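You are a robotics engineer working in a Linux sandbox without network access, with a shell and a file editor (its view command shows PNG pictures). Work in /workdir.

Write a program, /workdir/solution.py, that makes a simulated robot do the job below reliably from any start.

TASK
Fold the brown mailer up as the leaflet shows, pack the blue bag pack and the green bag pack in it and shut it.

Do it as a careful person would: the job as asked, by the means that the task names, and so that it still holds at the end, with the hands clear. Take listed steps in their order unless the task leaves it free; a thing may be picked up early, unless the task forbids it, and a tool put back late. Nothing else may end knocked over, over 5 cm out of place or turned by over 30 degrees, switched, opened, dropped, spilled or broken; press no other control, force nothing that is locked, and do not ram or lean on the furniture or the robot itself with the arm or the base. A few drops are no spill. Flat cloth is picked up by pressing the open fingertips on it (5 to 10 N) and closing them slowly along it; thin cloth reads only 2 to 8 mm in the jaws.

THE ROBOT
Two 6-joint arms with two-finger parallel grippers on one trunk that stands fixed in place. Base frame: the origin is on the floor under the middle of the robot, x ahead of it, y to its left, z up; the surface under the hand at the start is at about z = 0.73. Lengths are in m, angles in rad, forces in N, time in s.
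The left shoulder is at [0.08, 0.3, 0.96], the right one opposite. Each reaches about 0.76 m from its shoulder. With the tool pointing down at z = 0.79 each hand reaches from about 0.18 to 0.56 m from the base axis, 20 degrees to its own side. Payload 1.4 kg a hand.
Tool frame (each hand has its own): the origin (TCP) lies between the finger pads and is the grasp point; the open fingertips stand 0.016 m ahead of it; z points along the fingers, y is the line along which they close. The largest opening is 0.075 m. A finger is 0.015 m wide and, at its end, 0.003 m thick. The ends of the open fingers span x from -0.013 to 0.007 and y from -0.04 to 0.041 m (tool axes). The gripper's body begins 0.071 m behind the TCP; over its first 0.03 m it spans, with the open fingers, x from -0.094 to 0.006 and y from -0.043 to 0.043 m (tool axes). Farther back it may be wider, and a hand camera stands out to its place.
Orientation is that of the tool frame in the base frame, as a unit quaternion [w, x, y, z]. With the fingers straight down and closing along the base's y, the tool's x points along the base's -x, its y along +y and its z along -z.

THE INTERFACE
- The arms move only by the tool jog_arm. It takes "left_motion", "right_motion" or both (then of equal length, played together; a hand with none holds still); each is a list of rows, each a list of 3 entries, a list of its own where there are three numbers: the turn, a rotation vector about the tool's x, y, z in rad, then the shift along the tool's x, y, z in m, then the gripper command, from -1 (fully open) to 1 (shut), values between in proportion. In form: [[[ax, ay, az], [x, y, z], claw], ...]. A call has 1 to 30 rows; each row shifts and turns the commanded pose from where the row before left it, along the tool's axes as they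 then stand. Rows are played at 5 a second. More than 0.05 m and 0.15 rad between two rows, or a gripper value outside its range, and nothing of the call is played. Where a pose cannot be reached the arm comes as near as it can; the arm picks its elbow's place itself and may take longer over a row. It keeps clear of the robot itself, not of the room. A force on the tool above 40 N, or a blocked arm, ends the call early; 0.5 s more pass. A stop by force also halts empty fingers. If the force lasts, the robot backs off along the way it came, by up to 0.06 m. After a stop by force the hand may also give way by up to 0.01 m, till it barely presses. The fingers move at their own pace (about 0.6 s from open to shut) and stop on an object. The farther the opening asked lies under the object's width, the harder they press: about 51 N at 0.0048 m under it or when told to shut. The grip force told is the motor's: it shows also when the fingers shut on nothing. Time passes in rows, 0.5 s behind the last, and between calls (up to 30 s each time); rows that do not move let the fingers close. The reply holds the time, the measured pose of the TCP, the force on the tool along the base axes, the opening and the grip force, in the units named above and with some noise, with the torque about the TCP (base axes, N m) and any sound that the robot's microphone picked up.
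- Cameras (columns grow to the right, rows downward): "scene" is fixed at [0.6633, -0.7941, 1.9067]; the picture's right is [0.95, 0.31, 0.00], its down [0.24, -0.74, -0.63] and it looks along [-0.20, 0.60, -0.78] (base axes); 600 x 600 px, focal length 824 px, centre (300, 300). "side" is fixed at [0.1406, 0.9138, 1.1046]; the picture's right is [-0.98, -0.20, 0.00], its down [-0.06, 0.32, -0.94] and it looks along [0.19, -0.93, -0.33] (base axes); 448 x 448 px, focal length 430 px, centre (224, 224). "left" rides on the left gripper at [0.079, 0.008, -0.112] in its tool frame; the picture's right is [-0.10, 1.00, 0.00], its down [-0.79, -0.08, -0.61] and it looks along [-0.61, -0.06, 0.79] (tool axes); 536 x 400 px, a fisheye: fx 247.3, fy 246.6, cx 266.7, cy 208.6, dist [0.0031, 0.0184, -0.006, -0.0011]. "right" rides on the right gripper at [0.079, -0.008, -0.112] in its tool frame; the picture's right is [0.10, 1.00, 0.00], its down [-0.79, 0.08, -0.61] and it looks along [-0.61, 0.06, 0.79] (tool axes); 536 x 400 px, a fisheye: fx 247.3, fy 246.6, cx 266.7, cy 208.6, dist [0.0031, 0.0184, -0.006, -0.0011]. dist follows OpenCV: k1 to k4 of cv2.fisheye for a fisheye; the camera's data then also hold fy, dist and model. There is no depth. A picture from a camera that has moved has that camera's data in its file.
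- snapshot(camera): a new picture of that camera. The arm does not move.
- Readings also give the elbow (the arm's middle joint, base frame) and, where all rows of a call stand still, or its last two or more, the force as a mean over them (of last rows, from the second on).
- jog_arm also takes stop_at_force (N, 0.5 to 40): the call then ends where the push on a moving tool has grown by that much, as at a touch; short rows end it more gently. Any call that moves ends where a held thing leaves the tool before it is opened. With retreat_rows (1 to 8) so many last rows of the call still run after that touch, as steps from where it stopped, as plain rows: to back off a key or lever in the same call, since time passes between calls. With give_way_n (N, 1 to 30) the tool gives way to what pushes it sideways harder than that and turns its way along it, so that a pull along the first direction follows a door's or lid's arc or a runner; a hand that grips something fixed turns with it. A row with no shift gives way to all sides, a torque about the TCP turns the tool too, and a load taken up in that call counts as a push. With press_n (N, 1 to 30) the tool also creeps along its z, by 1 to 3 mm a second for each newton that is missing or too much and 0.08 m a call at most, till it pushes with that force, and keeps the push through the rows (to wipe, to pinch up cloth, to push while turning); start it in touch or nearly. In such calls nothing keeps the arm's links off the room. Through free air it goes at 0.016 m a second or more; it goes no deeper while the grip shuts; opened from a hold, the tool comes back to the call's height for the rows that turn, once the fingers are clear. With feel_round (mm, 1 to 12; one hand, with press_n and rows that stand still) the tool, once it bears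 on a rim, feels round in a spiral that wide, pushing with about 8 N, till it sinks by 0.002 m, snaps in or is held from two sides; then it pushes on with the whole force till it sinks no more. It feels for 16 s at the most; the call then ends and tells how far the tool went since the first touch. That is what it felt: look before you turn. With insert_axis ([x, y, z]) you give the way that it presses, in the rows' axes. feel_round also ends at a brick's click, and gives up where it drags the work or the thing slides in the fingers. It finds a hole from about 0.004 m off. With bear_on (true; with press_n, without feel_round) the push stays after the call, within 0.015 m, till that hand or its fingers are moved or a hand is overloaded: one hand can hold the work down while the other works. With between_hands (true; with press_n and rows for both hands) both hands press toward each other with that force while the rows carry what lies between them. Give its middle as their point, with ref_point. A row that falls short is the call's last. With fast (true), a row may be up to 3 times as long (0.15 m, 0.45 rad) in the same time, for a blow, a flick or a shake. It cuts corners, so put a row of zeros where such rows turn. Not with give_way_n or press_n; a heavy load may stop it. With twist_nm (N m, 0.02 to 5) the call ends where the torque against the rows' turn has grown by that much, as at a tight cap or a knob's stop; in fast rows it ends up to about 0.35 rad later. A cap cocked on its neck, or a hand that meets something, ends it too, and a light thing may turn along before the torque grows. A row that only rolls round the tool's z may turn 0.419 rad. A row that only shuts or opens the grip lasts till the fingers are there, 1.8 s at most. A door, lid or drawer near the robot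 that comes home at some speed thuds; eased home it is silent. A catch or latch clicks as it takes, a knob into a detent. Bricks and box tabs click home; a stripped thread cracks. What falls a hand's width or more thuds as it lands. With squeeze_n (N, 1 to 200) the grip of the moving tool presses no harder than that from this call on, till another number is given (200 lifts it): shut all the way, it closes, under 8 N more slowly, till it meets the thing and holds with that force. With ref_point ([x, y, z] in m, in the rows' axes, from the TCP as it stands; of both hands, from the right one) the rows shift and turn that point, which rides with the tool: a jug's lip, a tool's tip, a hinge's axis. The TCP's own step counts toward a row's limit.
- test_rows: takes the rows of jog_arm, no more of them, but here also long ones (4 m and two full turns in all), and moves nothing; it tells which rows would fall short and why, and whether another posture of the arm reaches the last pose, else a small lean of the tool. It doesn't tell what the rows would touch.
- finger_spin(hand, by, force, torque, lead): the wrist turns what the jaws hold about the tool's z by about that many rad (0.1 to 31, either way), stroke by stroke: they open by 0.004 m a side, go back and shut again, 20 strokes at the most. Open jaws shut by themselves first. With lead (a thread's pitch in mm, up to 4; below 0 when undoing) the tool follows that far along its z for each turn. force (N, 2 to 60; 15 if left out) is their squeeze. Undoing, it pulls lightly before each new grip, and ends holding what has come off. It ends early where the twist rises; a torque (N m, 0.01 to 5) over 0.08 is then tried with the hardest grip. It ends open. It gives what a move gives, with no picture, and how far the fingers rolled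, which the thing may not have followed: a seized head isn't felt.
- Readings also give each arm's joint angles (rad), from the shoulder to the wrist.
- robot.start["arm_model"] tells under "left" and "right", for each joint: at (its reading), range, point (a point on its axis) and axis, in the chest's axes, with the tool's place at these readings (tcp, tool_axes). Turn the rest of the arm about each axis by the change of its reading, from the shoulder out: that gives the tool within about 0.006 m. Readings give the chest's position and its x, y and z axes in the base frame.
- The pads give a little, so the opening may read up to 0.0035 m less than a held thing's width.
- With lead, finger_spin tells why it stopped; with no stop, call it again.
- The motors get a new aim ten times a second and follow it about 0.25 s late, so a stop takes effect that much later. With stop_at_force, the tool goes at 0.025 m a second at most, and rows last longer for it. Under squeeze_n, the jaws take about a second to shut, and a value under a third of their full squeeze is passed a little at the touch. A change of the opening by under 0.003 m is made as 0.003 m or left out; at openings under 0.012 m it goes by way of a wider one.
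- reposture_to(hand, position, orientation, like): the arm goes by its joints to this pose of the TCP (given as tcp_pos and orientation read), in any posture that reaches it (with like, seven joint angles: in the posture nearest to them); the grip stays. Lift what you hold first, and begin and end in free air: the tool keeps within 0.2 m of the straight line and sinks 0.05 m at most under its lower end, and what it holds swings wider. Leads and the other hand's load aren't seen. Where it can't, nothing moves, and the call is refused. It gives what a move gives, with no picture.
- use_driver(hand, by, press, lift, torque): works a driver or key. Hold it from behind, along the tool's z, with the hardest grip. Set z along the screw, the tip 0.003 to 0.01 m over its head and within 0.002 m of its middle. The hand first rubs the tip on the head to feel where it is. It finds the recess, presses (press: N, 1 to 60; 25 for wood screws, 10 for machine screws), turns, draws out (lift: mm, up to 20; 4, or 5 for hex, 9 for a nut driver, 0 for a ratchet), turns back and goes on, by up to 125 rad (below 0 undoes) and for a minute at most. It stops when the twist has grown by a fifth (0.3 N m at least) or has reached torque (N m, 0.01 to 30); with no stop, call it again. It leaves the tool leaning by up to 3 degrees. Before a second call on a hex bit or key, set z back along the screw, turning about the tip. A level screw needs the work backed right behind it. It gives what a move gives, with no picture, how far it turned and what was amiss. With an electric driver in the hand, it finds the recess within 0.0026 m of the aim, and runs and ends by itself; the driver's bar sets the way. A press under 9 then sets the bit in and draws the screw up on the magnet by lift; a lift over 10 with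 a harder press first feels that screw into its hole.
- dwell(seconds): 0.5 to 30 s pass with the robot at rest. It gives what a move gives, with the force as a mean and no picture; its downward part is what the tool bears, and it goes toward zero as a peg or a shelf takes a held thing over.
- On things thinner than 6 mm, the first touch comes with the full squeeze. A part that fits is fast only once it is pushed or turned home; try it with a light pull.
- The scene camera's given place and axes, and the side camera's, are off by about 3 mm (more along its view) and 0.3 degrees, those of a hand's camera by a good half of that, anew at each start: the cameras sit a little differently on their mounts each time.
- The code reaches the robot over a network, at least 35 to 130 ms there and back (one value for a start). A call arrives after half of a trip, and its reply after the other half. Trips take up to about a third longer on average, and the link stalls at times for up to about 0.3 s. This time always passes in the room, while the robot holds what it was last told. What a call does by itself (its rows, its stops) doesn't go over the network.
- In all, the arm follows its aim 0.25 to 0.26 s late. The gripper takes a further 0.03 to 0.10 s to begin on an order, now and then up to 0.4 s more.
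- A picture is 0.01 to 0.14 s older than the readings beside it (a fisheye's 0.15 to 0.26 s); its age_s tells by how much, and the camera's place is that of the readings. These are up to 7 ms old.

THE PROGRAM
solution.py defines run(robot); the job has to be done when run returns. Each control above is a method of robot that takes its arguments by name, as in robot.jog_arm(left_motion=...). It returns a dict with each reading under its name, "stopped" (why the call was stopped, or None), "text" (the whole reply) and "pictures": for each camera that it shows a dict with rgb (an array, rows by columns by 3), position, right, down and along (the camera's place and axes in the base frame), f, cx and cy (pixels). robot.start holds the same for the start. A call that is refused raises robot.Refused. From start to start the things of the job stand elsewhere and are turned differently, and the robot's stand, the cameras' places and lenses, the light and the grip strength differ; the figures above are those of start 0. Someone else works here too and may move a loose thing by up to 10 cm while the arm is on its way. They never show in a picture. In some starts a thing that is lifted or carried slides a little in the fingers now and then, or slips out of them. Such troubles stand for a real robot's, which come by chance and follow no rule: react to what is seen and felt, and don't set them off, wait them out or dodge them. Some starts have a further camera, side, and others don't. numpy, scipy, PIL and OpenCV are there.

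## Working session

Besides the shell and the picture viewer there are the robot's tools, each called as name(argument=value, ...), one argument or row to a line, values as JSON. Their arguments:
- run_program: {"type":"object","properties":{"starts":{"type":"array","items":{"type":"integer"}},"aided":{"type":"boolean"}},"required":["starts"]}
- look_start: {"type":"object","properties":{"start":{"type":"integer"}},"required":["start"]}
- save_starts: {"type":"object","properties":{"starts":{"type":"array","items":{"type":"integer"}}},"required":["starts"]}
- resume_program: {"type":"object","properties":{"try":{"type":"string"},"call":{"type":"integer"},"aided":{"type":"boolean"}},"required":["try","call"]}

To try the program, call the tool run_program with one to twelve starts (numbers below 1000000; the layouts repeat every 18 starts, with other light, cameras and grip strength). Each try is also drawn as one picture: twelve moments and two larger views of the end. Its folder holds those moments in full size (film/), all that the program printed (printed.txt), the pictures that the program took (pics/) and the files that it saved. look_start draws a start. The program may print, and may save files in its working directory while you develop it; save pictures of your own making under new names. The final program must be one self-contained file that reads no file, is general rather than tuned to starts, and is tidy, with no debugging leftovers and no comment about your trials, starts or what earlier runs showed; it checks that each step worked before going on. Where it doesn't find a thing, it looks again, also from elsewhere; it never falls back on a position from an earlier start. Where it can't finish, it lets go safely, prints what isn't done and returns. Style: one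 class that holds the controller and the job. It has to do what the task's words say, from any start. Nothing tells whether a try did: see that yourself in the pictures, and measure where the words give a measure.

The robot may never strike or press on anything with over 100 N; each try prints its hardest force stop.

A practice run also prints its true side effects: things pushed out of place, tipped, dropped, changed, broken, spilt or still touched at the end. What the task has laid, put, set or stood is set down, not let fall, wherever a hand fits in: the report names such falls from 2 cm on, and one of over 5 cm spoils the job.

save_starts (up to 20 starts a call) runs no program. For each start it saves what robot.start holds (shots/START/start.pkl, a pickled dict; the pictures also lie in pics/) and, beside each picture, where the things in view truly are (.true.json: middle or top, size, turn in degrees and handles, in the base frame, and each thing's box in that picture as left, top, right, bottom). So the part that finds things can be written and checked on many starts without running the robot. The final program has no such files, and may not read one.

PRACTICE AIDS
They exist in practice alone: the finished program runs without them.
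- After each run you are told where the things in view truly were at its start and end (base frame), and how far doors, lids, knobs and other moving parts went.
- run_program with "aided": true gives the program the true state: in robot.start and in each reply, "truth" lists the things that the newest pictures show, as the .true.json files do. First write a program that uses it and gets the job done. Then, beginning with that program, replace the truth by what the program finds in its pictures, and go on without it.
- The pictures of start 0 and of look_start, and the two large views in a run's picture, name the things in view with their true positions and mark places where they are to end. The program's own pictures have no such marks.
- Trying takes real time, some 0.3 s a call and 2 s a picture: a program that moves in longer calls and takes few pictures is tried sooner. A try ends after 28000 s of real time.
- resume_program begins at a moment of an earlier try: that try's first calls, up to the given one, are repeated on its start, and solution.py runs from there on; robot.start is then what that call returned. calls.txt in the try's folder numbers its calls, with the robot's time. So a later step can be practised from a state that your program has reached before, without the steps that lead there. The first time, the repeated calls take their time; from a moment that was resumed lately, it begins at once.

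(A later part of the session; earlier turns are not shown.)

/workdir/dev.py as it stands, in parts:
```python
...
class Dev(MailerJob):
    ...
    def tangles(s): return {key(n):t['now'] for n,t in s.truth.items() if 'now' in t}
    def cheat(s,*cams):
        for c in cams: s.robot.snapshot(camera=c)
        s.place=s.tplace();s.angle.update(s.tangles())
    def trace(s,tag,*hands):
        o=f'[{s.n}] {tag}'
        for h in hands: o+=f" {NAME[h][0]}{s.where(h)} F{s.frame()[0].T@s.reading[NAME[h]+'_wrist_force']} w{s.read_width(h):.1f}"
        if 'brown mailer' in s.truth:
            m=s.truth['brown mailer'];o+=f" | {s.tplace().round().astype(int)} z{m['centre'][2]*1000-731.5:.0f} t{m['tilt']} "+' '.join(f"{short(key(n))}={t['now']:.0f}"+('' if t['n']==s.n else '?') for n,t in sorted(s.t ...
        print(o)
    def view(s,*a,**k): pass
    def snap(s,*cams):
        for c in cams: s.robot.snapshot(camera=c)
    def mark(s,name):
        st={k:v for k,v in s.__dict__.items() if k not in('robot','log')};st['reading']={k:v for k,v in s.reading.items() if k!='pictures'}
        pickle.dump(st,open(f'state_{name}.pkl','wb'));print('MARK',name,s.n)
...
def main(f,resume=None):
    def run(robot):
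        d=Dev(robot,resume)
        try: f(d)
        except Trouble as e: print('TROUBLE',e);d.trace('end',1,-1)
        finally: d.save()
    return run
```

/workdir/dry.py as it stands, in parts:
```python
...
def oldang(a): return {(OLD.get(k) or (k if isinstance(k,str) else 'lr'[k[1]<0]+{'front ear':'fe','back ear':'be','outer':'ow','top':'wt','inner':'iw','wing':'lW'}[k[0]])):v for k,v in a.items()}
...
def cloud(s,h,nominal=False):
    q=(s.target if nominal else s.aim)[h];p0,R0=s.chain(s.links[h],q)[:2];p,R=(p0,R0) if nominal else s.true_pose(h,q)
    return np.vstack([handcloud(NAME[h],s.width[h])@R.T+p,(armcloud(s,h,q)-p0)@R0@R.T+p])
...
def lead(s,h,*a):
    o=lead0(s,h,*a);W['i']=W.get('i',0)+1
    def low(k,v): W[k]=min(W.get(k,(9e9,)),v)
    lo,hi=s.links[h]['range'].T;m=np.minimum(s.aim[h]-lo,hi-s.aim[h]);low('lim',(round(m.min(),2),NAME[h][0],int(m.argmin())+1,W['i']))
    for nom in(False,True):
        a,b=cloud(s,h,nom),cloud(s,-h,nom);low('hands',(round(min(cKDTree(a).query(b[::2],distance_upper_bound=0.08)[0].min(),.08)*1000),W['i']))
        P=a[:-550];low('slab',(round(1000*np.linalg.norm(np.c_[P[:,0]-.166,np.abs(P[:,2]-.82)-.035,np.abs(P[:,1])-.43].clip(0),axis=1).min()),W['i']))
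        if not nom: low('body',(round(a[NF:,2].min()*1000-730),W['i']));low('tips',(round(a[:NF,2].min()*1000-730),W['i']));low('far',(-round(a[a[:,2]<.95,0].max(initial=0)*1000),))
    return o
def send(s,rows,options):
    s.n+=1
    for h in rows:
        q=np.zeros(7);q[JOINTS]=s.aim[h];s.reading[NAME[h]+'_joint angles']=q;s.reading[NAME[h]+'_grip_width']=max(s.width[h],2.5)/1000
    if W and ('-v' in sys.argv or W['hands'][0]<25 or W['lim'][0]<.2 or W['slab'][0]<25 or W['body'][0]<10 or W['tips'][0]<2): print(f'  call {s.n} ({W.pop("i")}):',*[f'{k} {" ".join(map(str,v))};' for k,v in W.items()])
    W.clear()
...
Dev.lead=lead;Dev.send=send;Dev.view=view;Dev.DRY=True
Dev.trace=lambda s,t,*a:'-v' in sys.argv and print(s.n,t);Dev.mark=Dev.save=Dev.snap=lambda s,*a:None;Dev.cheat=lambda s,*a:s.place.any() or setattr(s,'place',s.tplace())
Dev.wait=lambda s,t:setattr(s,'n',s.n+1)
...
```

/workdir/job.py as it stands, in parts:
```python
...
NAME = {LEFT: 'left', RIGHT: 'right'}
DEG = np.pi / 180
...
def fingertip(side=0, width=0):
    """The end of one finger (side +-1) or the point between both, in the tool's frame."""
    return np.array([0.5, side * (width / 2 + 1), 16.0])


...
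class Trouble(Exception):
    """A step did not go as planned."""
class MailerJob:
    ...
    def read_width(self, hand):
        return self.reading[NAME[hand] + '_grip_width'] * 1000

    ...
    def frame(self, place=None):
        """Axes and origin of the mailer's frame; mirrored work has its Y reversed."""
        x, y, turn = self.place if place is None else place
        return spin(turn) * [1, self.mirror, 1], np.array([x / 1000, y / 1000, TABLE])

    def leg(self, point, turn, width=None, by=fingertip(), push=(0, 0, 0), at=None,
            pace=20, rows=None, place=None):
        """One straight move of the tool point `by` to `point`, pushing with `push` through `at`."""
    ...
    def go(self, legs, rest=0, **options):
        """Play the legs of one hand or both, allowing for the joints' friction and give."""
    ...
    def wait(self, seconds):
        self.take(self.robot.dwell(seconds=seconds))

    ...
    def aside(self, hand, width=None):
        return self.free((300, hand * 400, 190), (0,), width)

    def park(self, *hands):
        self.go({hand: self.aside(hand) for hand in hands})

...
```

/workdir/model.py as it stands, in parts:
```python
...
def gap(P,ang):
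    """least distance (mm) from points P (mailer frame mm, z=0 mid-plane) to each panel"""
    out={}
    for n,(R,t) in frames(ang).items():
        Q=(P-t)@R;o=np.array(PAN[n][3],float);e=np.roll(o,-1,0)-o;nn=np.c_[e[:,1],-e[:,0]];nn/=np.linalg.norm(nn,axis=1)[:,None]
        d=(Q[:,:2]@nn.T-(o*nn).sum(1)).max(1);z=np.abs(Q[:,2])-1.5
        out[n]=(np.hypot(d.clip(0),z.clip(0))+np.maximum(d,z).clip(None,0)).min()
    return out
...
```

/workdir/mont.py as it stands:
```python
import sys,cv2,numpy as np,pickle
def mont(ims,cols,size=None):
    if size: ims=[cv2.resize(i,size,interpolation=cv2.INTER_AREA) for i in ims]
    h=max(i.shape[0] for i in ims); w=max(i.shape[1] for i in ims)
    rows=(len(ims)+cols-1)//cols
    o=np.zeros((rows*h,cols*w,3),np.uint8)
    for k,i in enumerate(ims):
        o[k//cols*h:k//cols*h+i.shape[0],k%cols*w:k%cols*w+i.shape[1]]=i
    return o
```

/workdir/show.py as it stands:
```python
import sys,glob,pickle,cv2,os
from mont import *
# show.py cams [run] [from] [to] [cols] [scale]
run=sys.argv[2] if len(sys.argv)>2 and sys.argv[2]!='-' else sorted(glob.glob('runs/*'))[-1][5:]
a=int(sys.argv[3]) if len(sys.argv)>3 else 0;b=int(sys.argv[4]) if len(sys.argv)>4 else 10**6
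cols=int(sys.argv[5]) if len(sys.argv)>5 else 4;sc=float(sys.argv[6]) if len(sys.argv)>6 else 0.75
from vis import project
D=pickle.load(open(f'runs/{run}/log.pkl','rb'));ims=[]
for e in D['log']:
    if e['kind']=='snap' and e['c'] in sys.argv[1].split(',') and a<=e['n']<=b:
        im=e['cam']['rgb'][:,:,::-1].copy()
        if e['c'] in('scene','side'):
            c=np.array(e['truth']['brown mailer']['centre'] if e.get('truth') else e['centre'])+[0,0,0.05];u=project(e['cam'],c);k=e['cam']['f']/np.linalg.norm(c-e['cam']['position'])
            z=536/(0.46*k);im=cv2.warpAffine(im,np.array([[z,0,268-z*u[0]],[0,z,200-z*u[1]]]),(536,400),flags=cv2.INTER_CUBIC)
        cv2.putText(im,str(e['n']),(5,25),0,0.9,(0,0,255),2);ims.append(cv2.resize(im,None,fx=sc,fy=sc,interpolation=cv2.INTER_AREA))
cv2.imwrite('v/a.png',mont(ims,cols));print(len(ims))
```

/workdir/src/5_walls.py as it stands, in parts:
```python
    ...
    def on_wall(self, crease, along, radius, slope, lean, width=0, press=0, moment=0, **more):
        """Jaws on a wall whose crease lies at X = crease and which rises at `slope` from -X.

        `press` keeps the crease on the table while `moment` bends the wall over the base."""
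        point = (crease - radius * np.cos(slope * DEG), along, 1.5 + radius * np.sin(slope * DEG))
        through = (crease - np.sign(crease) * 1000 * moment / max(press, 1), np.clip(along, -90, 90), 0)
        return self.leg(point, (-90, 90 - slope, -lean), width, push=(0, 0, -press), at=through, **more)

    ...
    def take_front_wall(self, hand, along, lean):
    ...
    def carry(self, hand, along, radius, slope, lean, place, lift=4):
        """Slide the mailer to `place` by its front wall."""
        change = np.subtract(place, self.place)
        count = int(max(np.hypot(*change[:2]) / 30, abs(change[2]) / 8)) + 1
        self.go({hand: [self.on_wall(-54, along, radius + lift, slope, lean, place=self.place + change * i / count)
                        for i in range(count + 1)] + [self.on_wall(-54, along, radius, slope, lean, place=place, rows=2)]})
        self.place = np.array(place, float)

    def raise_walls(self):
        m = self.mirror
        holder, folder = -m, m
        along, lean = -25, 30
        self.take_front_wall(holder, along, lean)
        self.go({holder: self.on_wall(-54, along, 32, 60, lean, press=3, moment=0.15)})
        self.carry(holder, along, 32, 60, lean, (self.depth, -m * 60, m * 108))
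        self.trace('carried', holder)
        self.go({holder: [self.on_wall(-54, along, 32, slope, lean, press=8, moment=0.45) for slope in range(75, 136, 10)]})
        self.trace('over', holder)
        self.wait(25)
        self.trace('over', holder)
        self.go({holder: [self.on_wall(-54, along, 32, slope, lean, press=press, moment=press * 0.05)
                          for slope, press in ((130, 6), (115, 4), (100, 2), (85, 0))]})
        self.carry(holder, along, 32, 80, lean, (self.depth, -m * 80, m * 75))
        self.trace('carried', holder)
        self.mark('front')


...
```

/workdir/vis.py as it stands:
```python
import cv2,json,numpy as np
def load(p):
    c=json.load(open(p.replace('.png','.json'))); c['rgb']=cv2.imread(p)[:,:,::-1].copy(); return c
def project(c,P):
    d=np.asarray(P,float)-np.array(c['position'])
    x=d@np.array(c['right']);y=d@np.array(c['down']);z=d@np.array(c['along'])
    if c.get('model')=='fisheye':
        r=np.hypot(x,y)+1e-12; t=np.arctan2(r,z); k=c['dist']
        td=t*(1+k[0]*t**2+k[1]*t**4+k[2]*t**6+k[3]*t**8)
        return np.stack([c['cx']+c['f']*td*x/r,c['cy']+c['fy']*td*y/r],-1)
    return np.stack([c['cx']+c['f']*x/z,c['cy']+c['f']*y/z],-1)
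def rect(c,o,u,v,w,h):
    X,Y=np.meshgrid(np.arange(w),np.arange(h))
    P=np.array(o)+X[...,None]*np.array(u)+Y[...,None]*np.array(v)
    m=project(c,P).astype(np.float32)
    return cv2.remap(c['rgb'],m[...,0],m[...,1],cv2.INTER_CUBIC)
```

```bash
cd /workdir && python3 - <<'EOF'
s=open('src/5_walls.py').read()
s=s[:s.index('    def raise_walls')]+'''    def start_back_wall(self):
        """One hand keeps the back wall flat while the other swings the base up by the front wall."""
        m = self.mirror
        holder, presser = -m, m
        along, lean = -25, 30

        def swung(angle, crease, pull=4.0):
            a, slope = angle * DEG, angle + crease
            hinge = np.array([54 - 108 * np.cos(a), along, 1.5 + 108 * np.sin(a)])
            point = hinge + 32 * np.array([-np.cos(slope * DEG), 0, np.sin(slope * DEG)])
            return self.leg(point, (-90, 90 - slope, -lean), 0, push=pull * np.array([np.sin(a), 0, np.cos(a)]), at=hinge)

        def press(back, force=0, **more):
            return self.leg((70 + 0.65 * back, -20, 4 + back), (-90, -33, 0), 0, push=(0, 0, -force), **more)

        self.take_front_wall(holder, along, lean)
        self.carry(holder, along, 32, 50, lean, (self.depth, -m * 70, m * 103))
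        self.go({presser: [dict(press(80), swing=True), press(15), press(0, rows=3), press(0, 18, rows=5)]})
        self.trace('pressed', holder, presser)
        self.go({holder: [swung(angle, 50 - angle * 0.4) for angle in range(10, 81, 10)]})
        self.view({'front': 18, 'back': 80})
        self.trace('swung', holder, presser)
        self.wait(25)
        self.snap('scene', 'side')
        self.trace('swung', holder, presser)
        self.go({holder: [swung(angle, 50 - angle * 0.4, max(angle - 40, 0) / 10) for angle in range(70, 39, -10)]})
        self.go({presser: [press(0, rows=3), press(80), self.aside(presser)]})
        self.go({holder: [swung(angle, 50 - angle * 0.4, 0) for angle in range(30, -1, -10)]})
        self.snap('scene')
        self.trace('down', holder)
        self.go({holder: [self.on_wall(-54, along, 32, slope, lean, press=8, moment=0.45) for slope in range(65, 136, 10)]})
        self.trace('over', holder)
        self.wait(25)
        self.go({holder: [self.on_wall(-54, along, 32, slope, lean, press=press, moment=press * 0.05)
                          for slope, press in ((130, 6), (115, 4), (100, 2), (85, 0))]})
        self.carry(holder, along, 32, 80, lean, (self.depth, -m * 100, m * 40))
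        self.snap('scene')
        self.trace('carried', holder)
        self.mark('front')

    def raise_back_wall(self):
        m = self.mirror
        holder, folder = -m, m
        along, lean = -25, 30

        def fold(angle, width=0, back=0, **more):
            return self.on_wall(54, 120 + back * np.sin(50 * DEG), 34 + back * np.cos(50 * DEG), 180 - angle, 50, width, **more)

        start = self.angle['back']
        self.go({folder: [dict(fold(start, 50, 110), swing=True), fold(start, 50, 50), fold(start, 40, 0, pace=10), fold(start, 0, rows=5)]})
        self.view()
        self.snap(NAME[folder], 'scene')
        self.trace('ear', holder, folder)
        if self.read_width(folder) < 1:
            raise Trouble('the back ear is not in the jaws')
        self.go({holder: [self.on_wall(-54, along, 32, 80, lean, 30, rows=4),
                          self.on_wall(-54, along + 35, 95, 80, lean, 30), self.aside(holder)]})
        self.go({folder: [fold(angle, press=8, moment=0.4) for angle in (55, 65, 75)]})
        self.slide(folder, lambda place: fold(72, place=place), (self.depth, -m * 130, 0))
        self.snap('scene')
        self.trace('slid', folder)
        self.go({folder: [fold(angle, press=8, moment=0.45) for angle in range(85, 136, 10)]})
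        self.view({'back': 135})
        self.trace('over', folder)
        self.wait(25)
        self.snap('scene')
        self.trace('over', folder)
        self.go({folder: [fold(angle, press=press, moment=press * 0.05) for angle, press in ((120, 6), (105, 4), (92, 2), (82, 0))]})
        self.slide(folder, lambda place: fold(82, place=place), (self.depth, 0, 0))
        self.trace('back', folder)
        self.mark('back')
        self.go({folder: [fold(82, 30, rows=4), fold(82, 30, 70), self.aside(folder)]})
        self.snap('scene', 'side')
        self.trace('done')

    def slide(self, hand, grip, place):
        change = np.subtract(place, self.place)
        count = int(max(np.hypot(*change[:2]) / 30, abs(change[2]) / 8)) + 1
        self.go({hand: [grip(self.place + change * i / count) for i in range(count + 1)]})
        self.place = np.array(place, float)
'''
open('src/5_walls.py','w').write(s)
EOF
cat > solution.py <<'EOF'
import sys,os; sys.path.insert(0,'/workdir')
from dev import *
def f(d):
    d.cheat('scene');d.depth=405
    d.start_back_wall()
    d.angle.update(d.tangles())
    if d.DRY: d.angle['back']=42
    d.raise_back_wall()
run=main(f,('030_start14','started'))
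EOF
python3 dry.py 1 2
```

```text
  view 0  l {'bw': 9.8, 'l': 4.3, 'rlW': 4.1}
  view 0  r {'tf': -0.6}
  view 1  l {'lbe': -1.0, 'llW': -0.5}
  view 1  r {'fw': 9.1}
  view 2  l {'lbe': -1.0, 'llW': -0.5}
```

resume_program(
  try="030_start14",
  call=50,
  aided=true,
)

```text
start 14: the program ran to its end; ended at 280 s after 34 calls; force stops 0; side effects: none; picture: runs/034_start14/film.png
truly, at the start (base frame, m): brown mailer middle [0.445, -0.003, 0.731], turned -71.0 degrees; blue bag pack middle [0.562, 0.377, 0.738], turned 42.0 degrees; brown mailer inside top [0.449, -0.002, 0.733], turned -71.0 degrees; green bag pack middle [0.608, -0.293, 0.738], turned 153.0 degrees; brown mailer left inner wall middle [0.383, 0.175, 0.731], turned to 0.0 degrees (shut 90.0, open 0.0); brown mailer right inner wall middle [0.507, -0.18, 0.731], turned to 0.0 degrees (shut 90.0, open 0.0); brown mailer right front ear middle [0.405, -0.137, 0.731], turned to -0.0 degrees (shut 90.0, open 0.0)
truly, at the end (base frame, m): brown mailer middle [0.406, -0.007, 0.731], turned -86.0 degrees; blue bag pack middle [0.562, 0.377, 0.738], turned 42.0 degrees; brown mailer inside top [0.41, -0.007, 0.733], turned -86.0 degrees; green bag pack middle [0.608, -0.326, 0.738], turned -179.0 degrees; brown mailer left inner wall middle [0.394, 0.181, 0.733], turned to -0.0 degrees (shut 90.0, open 0.0); brown mailer right inner wall middle [0.418, -0.195, 0.732], turned to 0.3 degrees (shut 90.0, open 0.0); brown mailer left wall top middle [0.396, 0.149, 0.732], turned to 0.5 degrees (shut 90.0, open 0.0); brown mailer right front ear middle [0.354, -0.124, 0.759], turned to -1.2 degrees (shut 90.0, open 0.0); brown mailer right wall top middle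 [0.416, -0.162, 0.732], turned to 0.3 degrees (shut 90.0, open 0.0); brown mailer left front ear middle [0.339, 0.103, 0.759], turned to -1.2 degrees (shut 90.0, open 0.0); brown mailer left lid wing middle [0.474, 0.101, 0.841], turned to -1.4 degrees (shut 90.0, open 0.0); brown mailer left outer wall middle [0.398, 0.116, 0.732], turned to 0.7 degrees (shut 90.0, open 0.0); brown mailer right outer wall middle [0.414, -0.13, 0.732], turned to 0.3 degrees (shut 90.0, open 0.0); brown mailer right lid wing middle [0.487, -0.106, 0.842], turned to 0.6 degrees (shut 90.0, open 0.0); brown mailer left back ear middle [0.458, 0.11, 0.759], turned to -1.0 degrees (shut 90.0, open 0.0); brown mailer right back ear middle [0.472, -0.117, 0.759], turned to -1.1 degrees (shut 90.0, open 0.0)
truly, parts that move: brown mailer left inner wall turns from 90 (shut) to 0 (open) degrees: 0 at the start, 0 to 0 on the way, -0 at the end; brown mailer right inner wall turns from 90 (shut) to 0 (open) degrees: 0 at the start, 0 to 0.3 on the way, 0.3 at the end; brown mailer right front ear turns from 90 (shut) to 0 (open) degrees: -0 at the start, -2.9 to 0.8 on the way, -1.2 at the end; brown mailer left lid wing turns from 90 (shut) to 0 (open) degrees: 0 at the start, -2.3 to 0.8 on the way, -1.4 at the end; brown mailer left back ear turns from 90 (shut) to 0 (open) degrees: 0 at the start, -5.8 to 0.9 on the way, -1 at the end; brown mailer tuck flap turns from 90 (shut) to 0 (open) degrees: 0 at the start, 0 to 0 on the way, 0 at the end; brown mailer lid turns from 90 (shut) to 0 (open) degrees: 0 at the start, -0.8 to 0.4 on the way, -0.8 at the end; brown mailer left wall top turns from 90 (shut) to 0 (open) degrees: 0.1 at the start, 0.1 to 0.5 on the way, 0.5 at the end
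[53] taken r[-73.2 -27.5  28.1] F[-0.5  0.7  2.5] w2.5 | [422 -36  91] z0 t0 front=50
[56] pressed r[-79.3 -30.9  28.6] F[-2.2  0.3  3.5] w2.5 l[ 69.  -19.6   3.5] F[ 4.9  1.8 19.2] w0.0 | [414 -72 102] z-0 t0 front=51
[57] swung r[ 41.9 -35.9 144.5] F[-6.7  1.6 -1.3] w2.5 l[ 70.1 -19.5   3.8] F[ 4.8  0.9 22.9] w0.0 | [405 -26 102] z54 t82 back=82 front=16 Lbe=-3 Lo=3 Ro=2
[60] swung r[ 46.4 -33.7 143.2] F[-4.7  2.4 -1.2] w2.5 l[ 69.  -19.8   3.8] F[ 4.4  1.8 20.6] w0.0 | [404 -24 102] z54 t85 back=85 front=13
[64] down r[-81.4 -26.3  27.9] F[-0.   3.9  3.2] w2.5 | [408 -76 104] z-0 t0 back=38 front=50
[65] over r[-31.3 -26.2  25. ] F[-3.6  2.4  8.5] w2.5 | [409 -75 104] z-0 t0 back=38 front=136
[69] carried r[-56.1 -24.5  36.8] F[-4.3 -0.1  6.7] w2.5 | [406 -99  42] z-0 t0 back=38 front=80
MARK front 69
[72] ear r[-56.2 -25.9  37. ] F[-4.7 -0.6  6.6] w2.5 l[ 80.  120.5  23.6] F[1.3 5.9 3.3] w2.1 | [ 406 -100   42] z-0 t0 back=37 front=80
[76] slid l[ 63.5 114.7  41. ] F[-6.   1.5  2.3] w2.1 | [ 409 -137    6] z2 t1 back=70 front=80 Lbe=-6 Lw=-2
[77] over l[ 25.2 117.   27.2] F[-3.6  2.5 14.4] w2.1 | [ 399 -134   -1] z4 t3 back=137 front=80 Lbe=-3 Lo=2
[79] over l[ 24.8 116.1  27.6] F[-2.   1.2 11.8] w2.1 | [ 399 -134   -1] z4 t2 back=138 front=80 Lbe=-3 Lo=2
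[81] back l[ 57.5 114.8  40.2] F[ 3.5 -0.5 -0.4] w2.1 | [406  -7   4] z2 t2 back=82 front=80 Lbe=-4
MARK back 81
[84] done | [406  -7   4] z-0 t0 back=82? front=80?
```

```bash
cd /workdir && python3 show.py scene,side,left - 0 999 4 0.6
```

```text
11
```

View /workdir/v/a.png

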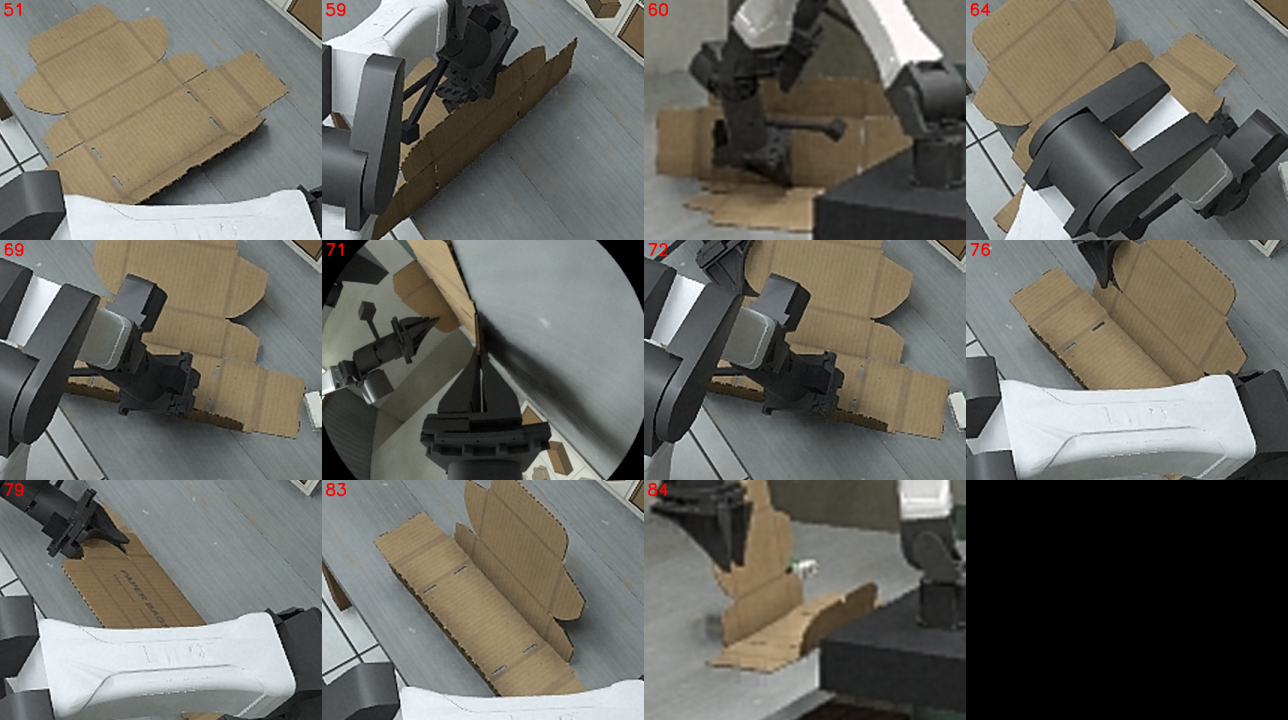

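```bash
cd /workdir && cat > src/6_sides.py <<'EOF'

    # ----------------------------------------------------------- ears and side walls

    def hold_front(self, hand):
        """Grip the upright front wall and press the mailer on the table with it."""
        self.mirror = hand
        self.take_front_wall(hand, 48, 30)
        self.go({hand: self.leg((-54, 48, 33.5), (-90, 0, -30), 0, push=(0, 0, -14), at=(-54, 35, 0), rows=4)})

    def release_front(self, hand):
        self.mirror = hand
        self.go({hand: [self.on_wall(-54, 48, 32, 88, 30, rows=3), self.on_wall(-54, 48, 32, 88, 30, 30, rows=4),
                        self.on_wall(-54, 70, 100, 88, 30, 30), self.aside(hand)]})

    def fold_ear(self, hand, end):
        """Sweep an ear (end -1 front, +1 back) far inward with the shut fingertips."""
        self.mirror = hand

        def sweep(angle, clear=4, radius=37, height=18, force=0, **more):
            a = angle * DEG
            along, outward = np.array([-end * np.sin(a), np.cos(a), 0]), np.array([end * np.cos(a), np.sin(a), 0])
            point = np.array([end * 55, 90, height]) + radius * along + clear * outward
            roll = -end * np.interp(angle, (30, 130), (0, 18))
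            return self.leg(point, (78, roll, 24), 0, push=-force * outward, **more)

        self.go({hand: [dict(sweep(0, 26, 80, 90), swing=True), sweep(0, 26, 45, 30), sweep(0, 14)]})
        self.view()
        self.go({hand: [sweep(angle, force=2.5) for angle in range(10, 151, 14)]}, rest=2)
        self.view({('back ear' if end > 0 else 'front ear', hand): 150})
        self.trace('ear', hand)
        self.wait(25)
        self.snap('scene')
        self.trace('ear', hand)
        self.go({hand: [sweep(120), sweep(90), sweep(90, 50, height=40), sweep(90, 90, height=90)]})
        self.snap('scene')
        self.trace('set', hand)
EOF
python3 - <<'EOF'
s=open('/workdir/src/5_walls.py').read()
open('/workdir/src/5_walls.py','w').write(s)
EOF
cat > solution.py <<'EOF'
import sys,os; sys.path.insert(0,'/workdir')
from dev import *
def f(d):
    fold=lambda w,b:d.on_wall(54,120+b*.766,34+b*.643,98,50,w)
    d.go({1:[dict(fold(30,0),rows=4),fold(30,70),d.aside(1)]})
    d.cheat('scene')
    for h in (1,-1):
        d.hold_front(-h)
        d.trace('held',-h)
        d.fold_ear(h,-1);d.fold_ear(h,1)
        if h==1: d.park(h);d.release_front(-h)
    d.mark('ears')
run=main(f,('034_start14','back'))
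EOF
sed -i "s/Dev.cheat=lambda s,\*a:s.place.any() or setattr(s,'place',s.tplace())/Dev.cheat=lambda s,*a:(s.place.any() or setattr(s,'place',s.tplace()),s.angle.update(s.tangles()))/" dry.py
python3 dry.py 2 3
```

```text
  view 0  l {'lfe': -1.5}
  view 0  r {'fw': 1.4}
  view 1  l {'lfe': 1.3, 'llW': -1.2}
  view 1  r {'fw': 1.4}
  view 2  l {'lbe': 0.7}
  view 2  r {'fw': 1.4}
  view 3  l {'lbe': -0.8, 'llW': -1.3}
  view 3  r {'fw': 1.4}
  view 4  l {'fw': -1.1}
  view 4  r {'rfe': -0.8}
  view 5  l {'fw': -1.1}
  view 5  r {'rfe': -1.5, 'rlW': -0.7}
  view 6  l {'fw': -1.1}
  view 6  r {'rbe': -0.2}
  view 7  l {'fw': -1.1}
  view 7  r {'rbe': 2.8, 'rlW': -1.4}
```

View /workdir/v/a.png

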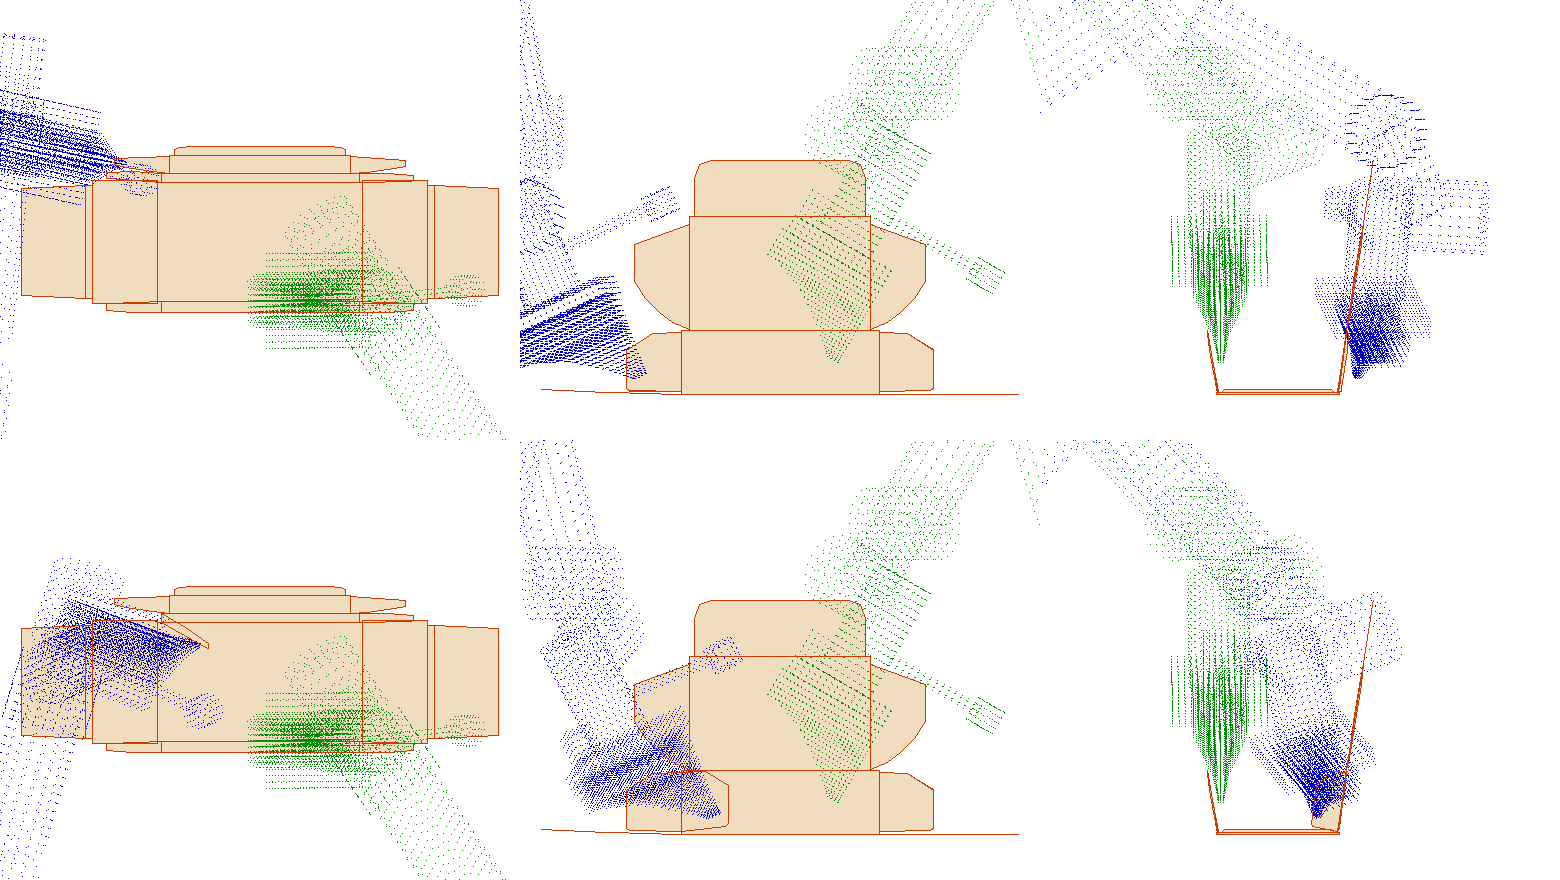

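```bash
cd /workdir && python3 - <<'EOF'
s=open('dry.py').read()
s=s.replace("    return o\ndef send","""    if getattr(s,'watch',None):
        m,s.mirror=s.mirror,1;R,t=s.frame();s.mirror=m;c=(cloud(s,h)-t)@R*1000;c=c[np.abs(c).max(1)<300]
        if len(c):
            g=model.gap(np.c_[-c[:,1],c[:,0],c[:,2]-1.5],oldang(s.angle));n=min(s.watch,key=g.get);low('card',(round(g[n]),n,NAME[h][0],W['i']))
    return o
def send""")
s=s.replace("or W['tips'][0]<2)","or W['tips'][0]<2 or W.get('card',(99,))[0]<10)")
open('dry.py','w').write(s)
s=open('src/6_sides.py').read()
s=s.replace("""            roll = -end * np.interp(angle, (30, 130), (0, 18))
            return self.leg(point, (78, roll, 24), 0, push=-force * outward, **more)""","""            roll = np.interp(angle, (30, 130), (0, -30)) if end > 0 else 0
            return self.leg(point, (86, roll, 24), 0, push=-force * outward, **more)""")
s=s.replace("sweep(0, 14)]","sweep(0, 20)]")
open('src/6_sides.py','w').write(s)
EOF
sed -i "s/    d.cheat('scene')/    d.cheat('scene');d.watch=['l','tf','llW','rlW','bw']/" solution.py; python3 dry.py | grep -v view
```

```text
  call 91 (21): lim 0.25 l 6 19; hands 23 19; slab 139 18; body 27 18; tips 16 1; far -575; card 11 llW l 7;
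  call 101 (14): lim 0.16 r 6 12; hands 32 12; slab 132 1; body 52 1; tips 16 1; far -496; card 9 rlW r 11;
  call 103 (10): lim 0.2 r 6 1; hands 38 1; slab 166 1; body 52 1; tips 16 1; far -495; card 9 rlW r 1;
  call 105 (20): lim 0.23 r 6 18; hands 23 18; slab 133 17; body 26 17; tips 14 11; far -576; card 11 rlW r 6;
```

resume_program(
  try="034_start14",
  call=81,
  aided=true,
)

```text
start 14: the program ran to its end; ended at 456 s after 35 calls; force stops 0; side effects: order box front is still touched; picture: runs/035_start14/film.png
truly, at the start (base frame, m): brown mailer middle [0.445, -0.003, 0.731], turned -71.0 degrees; blue bag pack middle [0.562, 0.377, 0.738], turned 42.0 degrees; brown mailer inside top [0.449, -0.002, 0.733], turned -71.0 degrees; green bag pack middle [0.608, -0.293, 0.738], turned 153.0 degrees; brown mailer left inner wall middle [0.383, 0.175, 0.731], turned to 0.0 degrees (shut 90.0, open 0.0); brown mailer right inner wall middle [0.507, -0.18, 0.731], turned to 0.0 degrees (shut 90.0, open 0.0); brown mailer right front ear middle [0.405, -0.137, 0.731], turned to -0.0 degrees (shut 90.0, open 0.0)
truly, at the end (base frame, m): brown mailer middle [0.407, -0.007, 0.732], turned -85.0 degrees; blue bag pack middle [0.562, 0.377, 0.738], turned 42.0 degrees; brown mailer inside top [0.411, -0.006, 0.733], turned -85.0 degrees; green bag pack middle [0.608, -0.326, 0.738], turned -179.0 degrees; brown mailer left front ear middle [0.369, 0.075, 0.76], turned to 103.4 degrees (shut 90.0, open 0.0); brown mailer front wall middle [0.353, -0.011, 0.761], turned to 90.0 degrees (shut 90.0, open 0.0); brown mailer left back ear middle [0.437, 0.083, 0.764], turned to 96.7 degrees (shut 90.0, open 0.0);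 brown mailer left outer wall middle [0.397, 0.116, 0.732], turned to 0.3 degrees (shut 90.0, open 0.0); brown mailer right inner wall middle [0.421, -0.194, 0.732], turned to 0.3 degrees (shut 90.0, open 0.0); brown mailer right wall top middle [0.419, -0.162, 0.732], turned to 0.3 degrees (shut 90.0, open 0.0); brown mailer right lid wing middle [0.495, -0.104, 0.84], turned to 0.5 degrees (shut 90.0, open 0.0); brown mailer right back ear middle [0.466, -0.114, 0.761], turned to 23.5 degrees (shut 90.0, open 0.0); brown mailer right outer wall middle [0.416, -0.129, 0.732], turned to 0.1 degrees (shut 90.0, open 0.0); brown mailer left wall top middle [0.394, 0.149, 0.732], turned to 0.5 degrees (shut 90.0, open 0.0); brown mailer back wall middle [0.467, -0.002, 0.76], turned to 76.7 degrees (shut 90.0, open 0.0); brown mailer right front ear middle [0.382, -0.093, 0.76], turned to 103.5 degrees (shut 90.0, open 0.0)
truly, parts that move: brown mailer left inner wall turns from 90 (shut) to 0 (open) degrees: 0 at the start, 0 to 0 on the way, -0 at the end; brown mailer right inner wall turns from 90 (shut) to 0 (open) degrees: 0 at the start, 0 to 0.3 on the way, 0.3 at the end; brown mailer right front ear turns from 90 (shut) to 0 (open) degrees: -0 at the start, -2.9 to 172 on the way, 103.5 at the end; brown mailer tuck flap turns from 90 (shut) to 0 (open) degrees: 0 at the start, 0 to 0 on the way, 0 at the end; brown mailer left lid wing turns from 90 (shut) to 0 (open) degrees: 0.8 at the start, -2.3 to 0.8 on the way, -1.4 at the end; brown mailer left front ear turns from 90 (shut) to 0 (open) degrees: 0.1 at the start, -2.9 to 172 on the way, 103.4 at the end; brown mailer lid turns from 90 (shut) to 0 (open) degrees: 0 at the start, -0.8 to 0.4 on the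 way, -0.6 at the end; brown mailer front wall turns from 90 (shut) to 0 (open) degrees: 50.4 at the start, 13.1 to 136.9 on the way, 90 at the end
[85] taken r[-56.8  51.   33.4] F[-4.4  3.8  2.1] w2.3 | [408  -5   4] z0 t0 back=79 front=79
[86] held r[-51.6  50.6  33.1] F[-3.5  0.6 18.2] w2.3 | [409  -4   4] z0 t0 back=78 front=89
[88] ear l[-38.3  56.5  19.6] F[ 4.6 -0.3 -3.2] w0.0 | [409  -4   4] z0 t0 back=78 front=89 Lfe=172
[90] ear l[-39.   56.   20.2] F[ 3.1  0.2 -2.1] w0.0 | [409  -4   4] z0 t0 back=78 front=89 Lfe=172
[92] set l[ -9.7 178.   94.2] F[-0.1 -0.6 -2. ] w0.0 | [409  -4   4] z0 t0 back=78 front=89 Lfe=104
[94] ear l[45.3 54.9 28.5] F[-2.5  2.3  3. ] w0.0 | [409  -4   4] z-0 t0 back=69 front=90 Lbe=159 Lfe=104
[96] ear l[46.1 51.7 28.9] F[-1.8  1.4  2.9] w0.0 | [409  -4   4] z-0 t0 back=69 front=90 Lbe=161 Lfe=104
[98] set l[ 28.7 179.5  97.8] F[-1.4 -0.2 -2.3] w0.0 | [409  -4   4] z-0 t0 back=69 front=90 Lbe=97 Lfe=104
[103] taken l[-57.9  44.9  36.6] F[-0.6  1.4  2.6] w2.5 | [407  -7   5] z0 t0 back=69 front=80 Lbe=97 Lfe=103
[104] held l[-51.7  47.3  35.2] F[-3.4  1.  16. ] w2.5 | [407  -7   5] z0 t0 back=69 front=89 Lbe=97 Lfe=103
[106] ear r[-35.9  62.   18.6] F[ 5.3  1.9 -2.1] w0.0 | [406  -7   4] z0 t0 back=69 front=89 Lbe=97 Lfe=103 Rfe=170
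[108] ear r[-37.8  61.3  18.4] F[ 4.7  2.1 -1. ] w0.0 | [406  -7   4] z0 t0 back=69 front=89 Lbe=97 Lfe=103 Rfe=172
[110] set r[-16.3 183.7  91.9] F[-0.1 -1.  -1.7] w0.0 | [406  -7   4] z0 t0 back=69 front=90 Lbe=97 Lfe=103 Rfe=104
[112] ear r[42.6 57.9 24.8] F[-2.2  1.2  2.5] w0.0 | [406  -7   5] z0 t0 back=78 front=90 Lbe=97 Lfe=103 Rbe=24 Rfe=104
[114] ear r[44.3 56.5 25.2] F[-2.   0.3  2.6] w0.0 | [407  -7   5] z0 t0 back=77 front=90 Lbe=97 Lfe=103 Rbe=24 Rfe=104
[116] set r[ 23.8 183.2  93.7] F[-0.1 -0.6 -2. ] w0.0 | [407  -7   5] z0 t0 back=77 front=90 Lbe=97 Lfe=103 Rbe=24 Rfe=104
MARK ears 116
```

```bash
cd /workdir && python3 - <<'EOF'
s=open('src/6_sides.py').read()
s=s.replace("radius=37","radius=31").replace("sweep(angle, force=2.5) for angle in range(10, 151, 14)","sweep(angle, force=1.2) for angle in range(10, 141, 13)")
s+='''
    def roll_side(self, hand):
        """Lift a side flap by its edge, stand it up, roll it over the ears and squeeze it home."""
        self.mirror = hand

        def finger(y, z, roll, pitch, width, force=(0, 0), **more):
            return self.leg((-5, y, z), (0, roll, pitch), width, fingertip(-1, width), push=(0, *force), **more)

        def lift(angle, **more):
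            c, s = np.cos(angle * DEG), np.sin(angle * DEG)
            squeeze = np.interp(angle, (20, 55), (4.5, 1))
            return finger(94 + 123 * c, 123 * s - np.interp(angle, (0, 55), (0, 3)), -12, -angle * 0.4, 0,
                          (-squeeze * c - s, -squeeze * s + c), **more)

        def over(angle, radius=40, **more):
            c, s = np.cos(angle * DEG), np.sin(angle * DEG)
            y = 89 - radius * s + 2 * c
            width = np.clip(np.interp(angle, (90, 135), (108, 97)) - y, 12, 62)
            return finger(y, 60 + radius * c + 2 * s, np.interp(angle, (90, 160), (-10, 0)), -30, width, (-3.5 * c, -3.5 * s), **more)

        self.go({hand: [dict(finger(235, 70, -12, 0, 0), swing=True), finger(232, 12, -12, 0, 0),
                        finger(230, 0, -12, 0, 0, (0, -1), rows=4), finger(228, 0, -12, 0, 0, (0, -3), rows=2)]})
        self.trace('down', hand)
        self.go({hand: finger(217, 0, -12, 0, 0, (-4.5, -2), rows=4)})
        self.trace('edge', hand)
        self.go({hand: [lift(angle) for angle in (2, 5, 9, 14, 20)]})
        self.snap(NAME[hand])
        self.trace('lift', hand)
        self.go({hand: [lift(angle) for angle in (28, 36, 45, 55)]})
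        self.snap(NAME[hand])
        self.trace('lift', hand)
        self.go({hand: [finger(130, 100, -12, -30, 20, (-2, 0)), finger(100, 100, -12, -30, 20, (-2, 0)), over(20)]})
        self.snap(NAME[hand], 'side')
        self.trace('up', hand)
        for angles in ((35, 50, 65, 80), (95, 110, 125), (140, 155, 170)):
            self.go({hand: [over(angle, pace=10) for angle in angles]})
            self.snap(NAME[hand], 'side')
            self.trace('over', hand)
        self.go({hand: self.leg((-5, 91, 22), (0, 0, -30), 0, rows=4)}, rest=2)
        self.snap(NAME[hand], 'side')
        self.trace('squeezed', hand)
        self.go({hand: [self.leg((-5, 91, 22), (0, 0, -30), 30, rows=4), self.leg((-50, 91, 100), (0, 0, -30), 30), self.aside(hand)]})
        self.snap('scene', 'side')
        self.trace('side', hand)
'''
open('src/6_sides.py','w').write(s)
EOF
cat > solution.py <<'EOF'
import sys,os; sys.path.insert(0,'/workdir')
from dev import *
def f(d):
    d.cheat('scene');d.watch=['l','tf','llW','rlW','bw']
    d.fold_ear(-1,1)
    d.mark('ears')
    d.roll_side(-1)
run=main(f,('035_start14','ears'))
EOF
python3 dry.py | grep -v view
```

```text
  call 118 (21): lim 0.34 r 6 19; hands 31 19; slab 152 18; body 26 19; tips 14 11; far -593; card 9 rlW r 5;
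  call 121 (24): lim 0.65 r 4 15; hands 80 1; slab 154 24; body 69 22; tips -1 22; far -560; card 71 rlW r 24;
  call 122 (4): lim 0.86 r 4 1; hands 80 1; slab 154 3; body 69 1; tips -1 1; far -560; card 60 rlW r 4;
```

resume_program(
  try="035_start14",
  call=116,
  aided=true,
)

```text
start 14: the program ran to its end; ended at 517 s after 31 calls; force stops 0; side effects: order box front is still touched; picture: runs/036_start14/film.png
truly, at the start (base frame, m): brown mailer middle [0.445, -0.003, 0.731], turned -71.0 degrees; blue bag pack middle [0.562, 0.377, 0.738], turned 42.0 degrees; brown mailer inside top [0.449, -0.002, 0.733], turned -71.0 degrees; green bag pack middle [0.608, -0.293, 0.738], turned 153.0 degrees; brown mailer left inner wall middle [0.383, 0.175, 0.731], turned to 0.0 degrees (shut 90.0, open 0.0); brown mailer right inner wall middle [0.507, -0.18, 0.731], turned to 0.0 degrees (shut 90.0, open 0.0); brown mailer right front ear middle [0.405, -0.137, 0.731], turned to -0.0 degrees (shut 90.0, open 0.0)
truly, at the end (base frame, m): brown mailer middle [0.405, -0.013, 0.732], turned -87.0 degrees; blue bag pack middle [0.562, 0.377, 0.738], turned 42.0 degrees; brown mailer inside top [0.409, -0.013, 0.733], turned -87.0 degrees; green bag pack middle [0.608, -0.326, 0.738], turned -179.0 degrees; brown mailer left front ear middle [0.37, 0.069, 0.76], turned to 103.3 degrees (shut 90.0, open 0.0); brown mailer front wall middle [0.352, -0.016, 0.761], turned to 90.0 degrees (shut 90.0, open 0.0); brown mailer left outer wall middle [0.399, 0.109, 0.732], turned to 0.3 degrees (shut 90.0, open 0.0); brown mailer left back ear middle [0.44, 0.076, 0.765], turned to 96.6 degrees (shut 90.0, open 0.0); brown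 mailer left wall top middle [0.397, 0.142, 0.732], turned to 0.5 degrees (shut 90.0, open 0.0); brown mailer back wall middle [0.468, -0.01, 0.76], turned to 73.5 degrees (shut 90.0, open 0.0); brown mailer right front ear middle [0.38, -0.104, 0.76], turned to 91.6 degrees (shut 90.0, open 0.0); brown mailer left inner wall middle [0.395, 0.174, 0.732], turned to -0.0 degrees (shut 90.0, open 0.0); brown mailer lid middle [0.492, -0.009, 0.838], turned to -0.7 degrees (shut 90.0, open 0.0); brown mailer left lid wing middle [0.487, 0.095, 0.838], turned to -1.3 degrees (shut 90.0, open 0.0); brown mailer right back ear middle [0.45, -0.102, 0.765], turned to 86.4 degrees (shut 90.0, open 0.0); brown mailer right outer wall middle [0.412, -0.136, 0.732], turned to 0.2 degrees (shut 90.0, open 0.0)
truly, parts that move: brown mailer left inner wall turns from 90 (shut) to 0 (open) degrees: 0 at the start, 0 to 0 on the way, -0 at the end; brown mailer right inner wall turns from 90 (shut) to 0 (open) degrees: 0 at the start, -0.2 to 5.7 on the way, -0.2 at the end; brown mailer right front ear turns from 90 (shut) to 0 (open) degrees: -0 at the start, -1.2 to 172 on the way, 91.6 at the end; brown mailer left back ear turns from 90 (shut) to 0 (open) degrees: -3.8 at the start, -3.8 to 161.3 on the way, 96.6 at the end; brown mailer left lid wing turns from 90 (shut) to 0 (open) degrees: -1.2 at the start, -1.4 to -1.2 on the way, -1.3 at the end; brown mailer left outer wall turns from 90 (shut) to 0 (open) degrees: 1.7 at the start, 0.3 to 1.7 on the way, 0.3 at the end; brown mailer left wall top turns from 90 (shut) to 0 (open) degrees: 0.5 at the start, 0.5 to 0.5 on the way, 0.5 at the end; brown mailer left front ear turns from 90 (shut) to 0 (open) degrees: -1.2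 at the start, -1.2 to 172 on the way, 103.3 at the end
[119] ear r[31.9 68.1 17.1] F[-4.3  2.2  3. ] w0.0 | [406  -7   4] z0 t0 back=75 front=90 Lbe=97 Lfe=103 Rbe=141 Rfe=104
[121] ear r[35.2 66.5 18.2] F[-2.2  1.4  2.2] w0.0 | [406  -7   4] z0 t0 back=75 front=90 Lbe=97 Lfe=103 Rbe=145 Rfe=104
[123] set r[ 29.4 184.8  93. ] F[ 0.2 -0.7 -1.9] w0.0 | [406  -7   4] z0 t0 back=75 front=90 Lbe=97 Lfe=103 Rbe=86 Rfe=104
MARK ears 123
[124] down r[-10.3 235.6   3.2] F[-1.5  2.6  8.9] w0.0 | [406  -7   4] z0 t0 back=75 front=90 Lbe=97 Lfe=103 Rbe=86 Rfe=104
[125] edge r[ -6.9 215.1   3.5] F[ 1.4  8.4 13.4] w0.0 | [406  -7   4] z-0 t0 back=75 front=90 Lbe=97 Lfe=103 Rbe=86 Rfe=104
[127] lift r[ -7.9 208.   42.3] F[ 4.3  2.1 -0.9] w0.0 | [406  -7   4] z0 t0 back=74 front=90 Lbe=97 Lfe=103 Rbe=86 Rfe=103
[129] lift r[ -7.5 160.5  99.4] F[4.5 0.5 0.1] w0.0 | [406  -7   4] z0 t0 back=74 front=90 Lbe=97 Lfe=103 Rbe=86 Rfe=103
[132] up r[-8.6 77.6 94.2] F[-3.8  2.6  0.7] w31.1 | [406  -7   4] z0 t0 back=74 front=90 Lbe=97 Lfe=103 Rbe=86 Rfe=103
[135] over r[-25.2  87.4  46.3] F[1.3 0.4 2.1] w58.2 | [406  -7   4] z0 t0 back=74 front=90 Lbe=97 Lfe=103 Rbe=86 Rfe=103
[138] over r[-20.7  98.4  22.8] F[-3.   2.9  1.3] w44.6 | [406  -7   4] z0 t0 back=74 front=90 Lbe=97 Lfe=103 Rbe=86 Rfe=101
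[141] over r[-13.  107.   14.3] F[-0.2 -2.5  2.9] w16.8 | [406  -7   4] z0 t0 back=74 front=90 Lbe=97 Lfe=103 Rbe=86 Rfe=58
[144] squeezed r[-6.9 92.9 15.6] F[ 4.  -3.1 -5.7] w2.1 | [405 -13   3] z0 t0 back=74 front=90 Lbe=97 Lfe=103 Rbe=86 Rfe=92
[147] side r[-141.8  386.6  192.3] F[-0.4 -0.6 -2.6] w30.1 | [405 -13   3] z0 t0 back=74 front=90 Lbe=97 Lfe=103 Rbe=86 Rfe=92
```

```bash
cd /workdir && python3 show.py right,side - 124 134 4 0.7
```

```text
5
```

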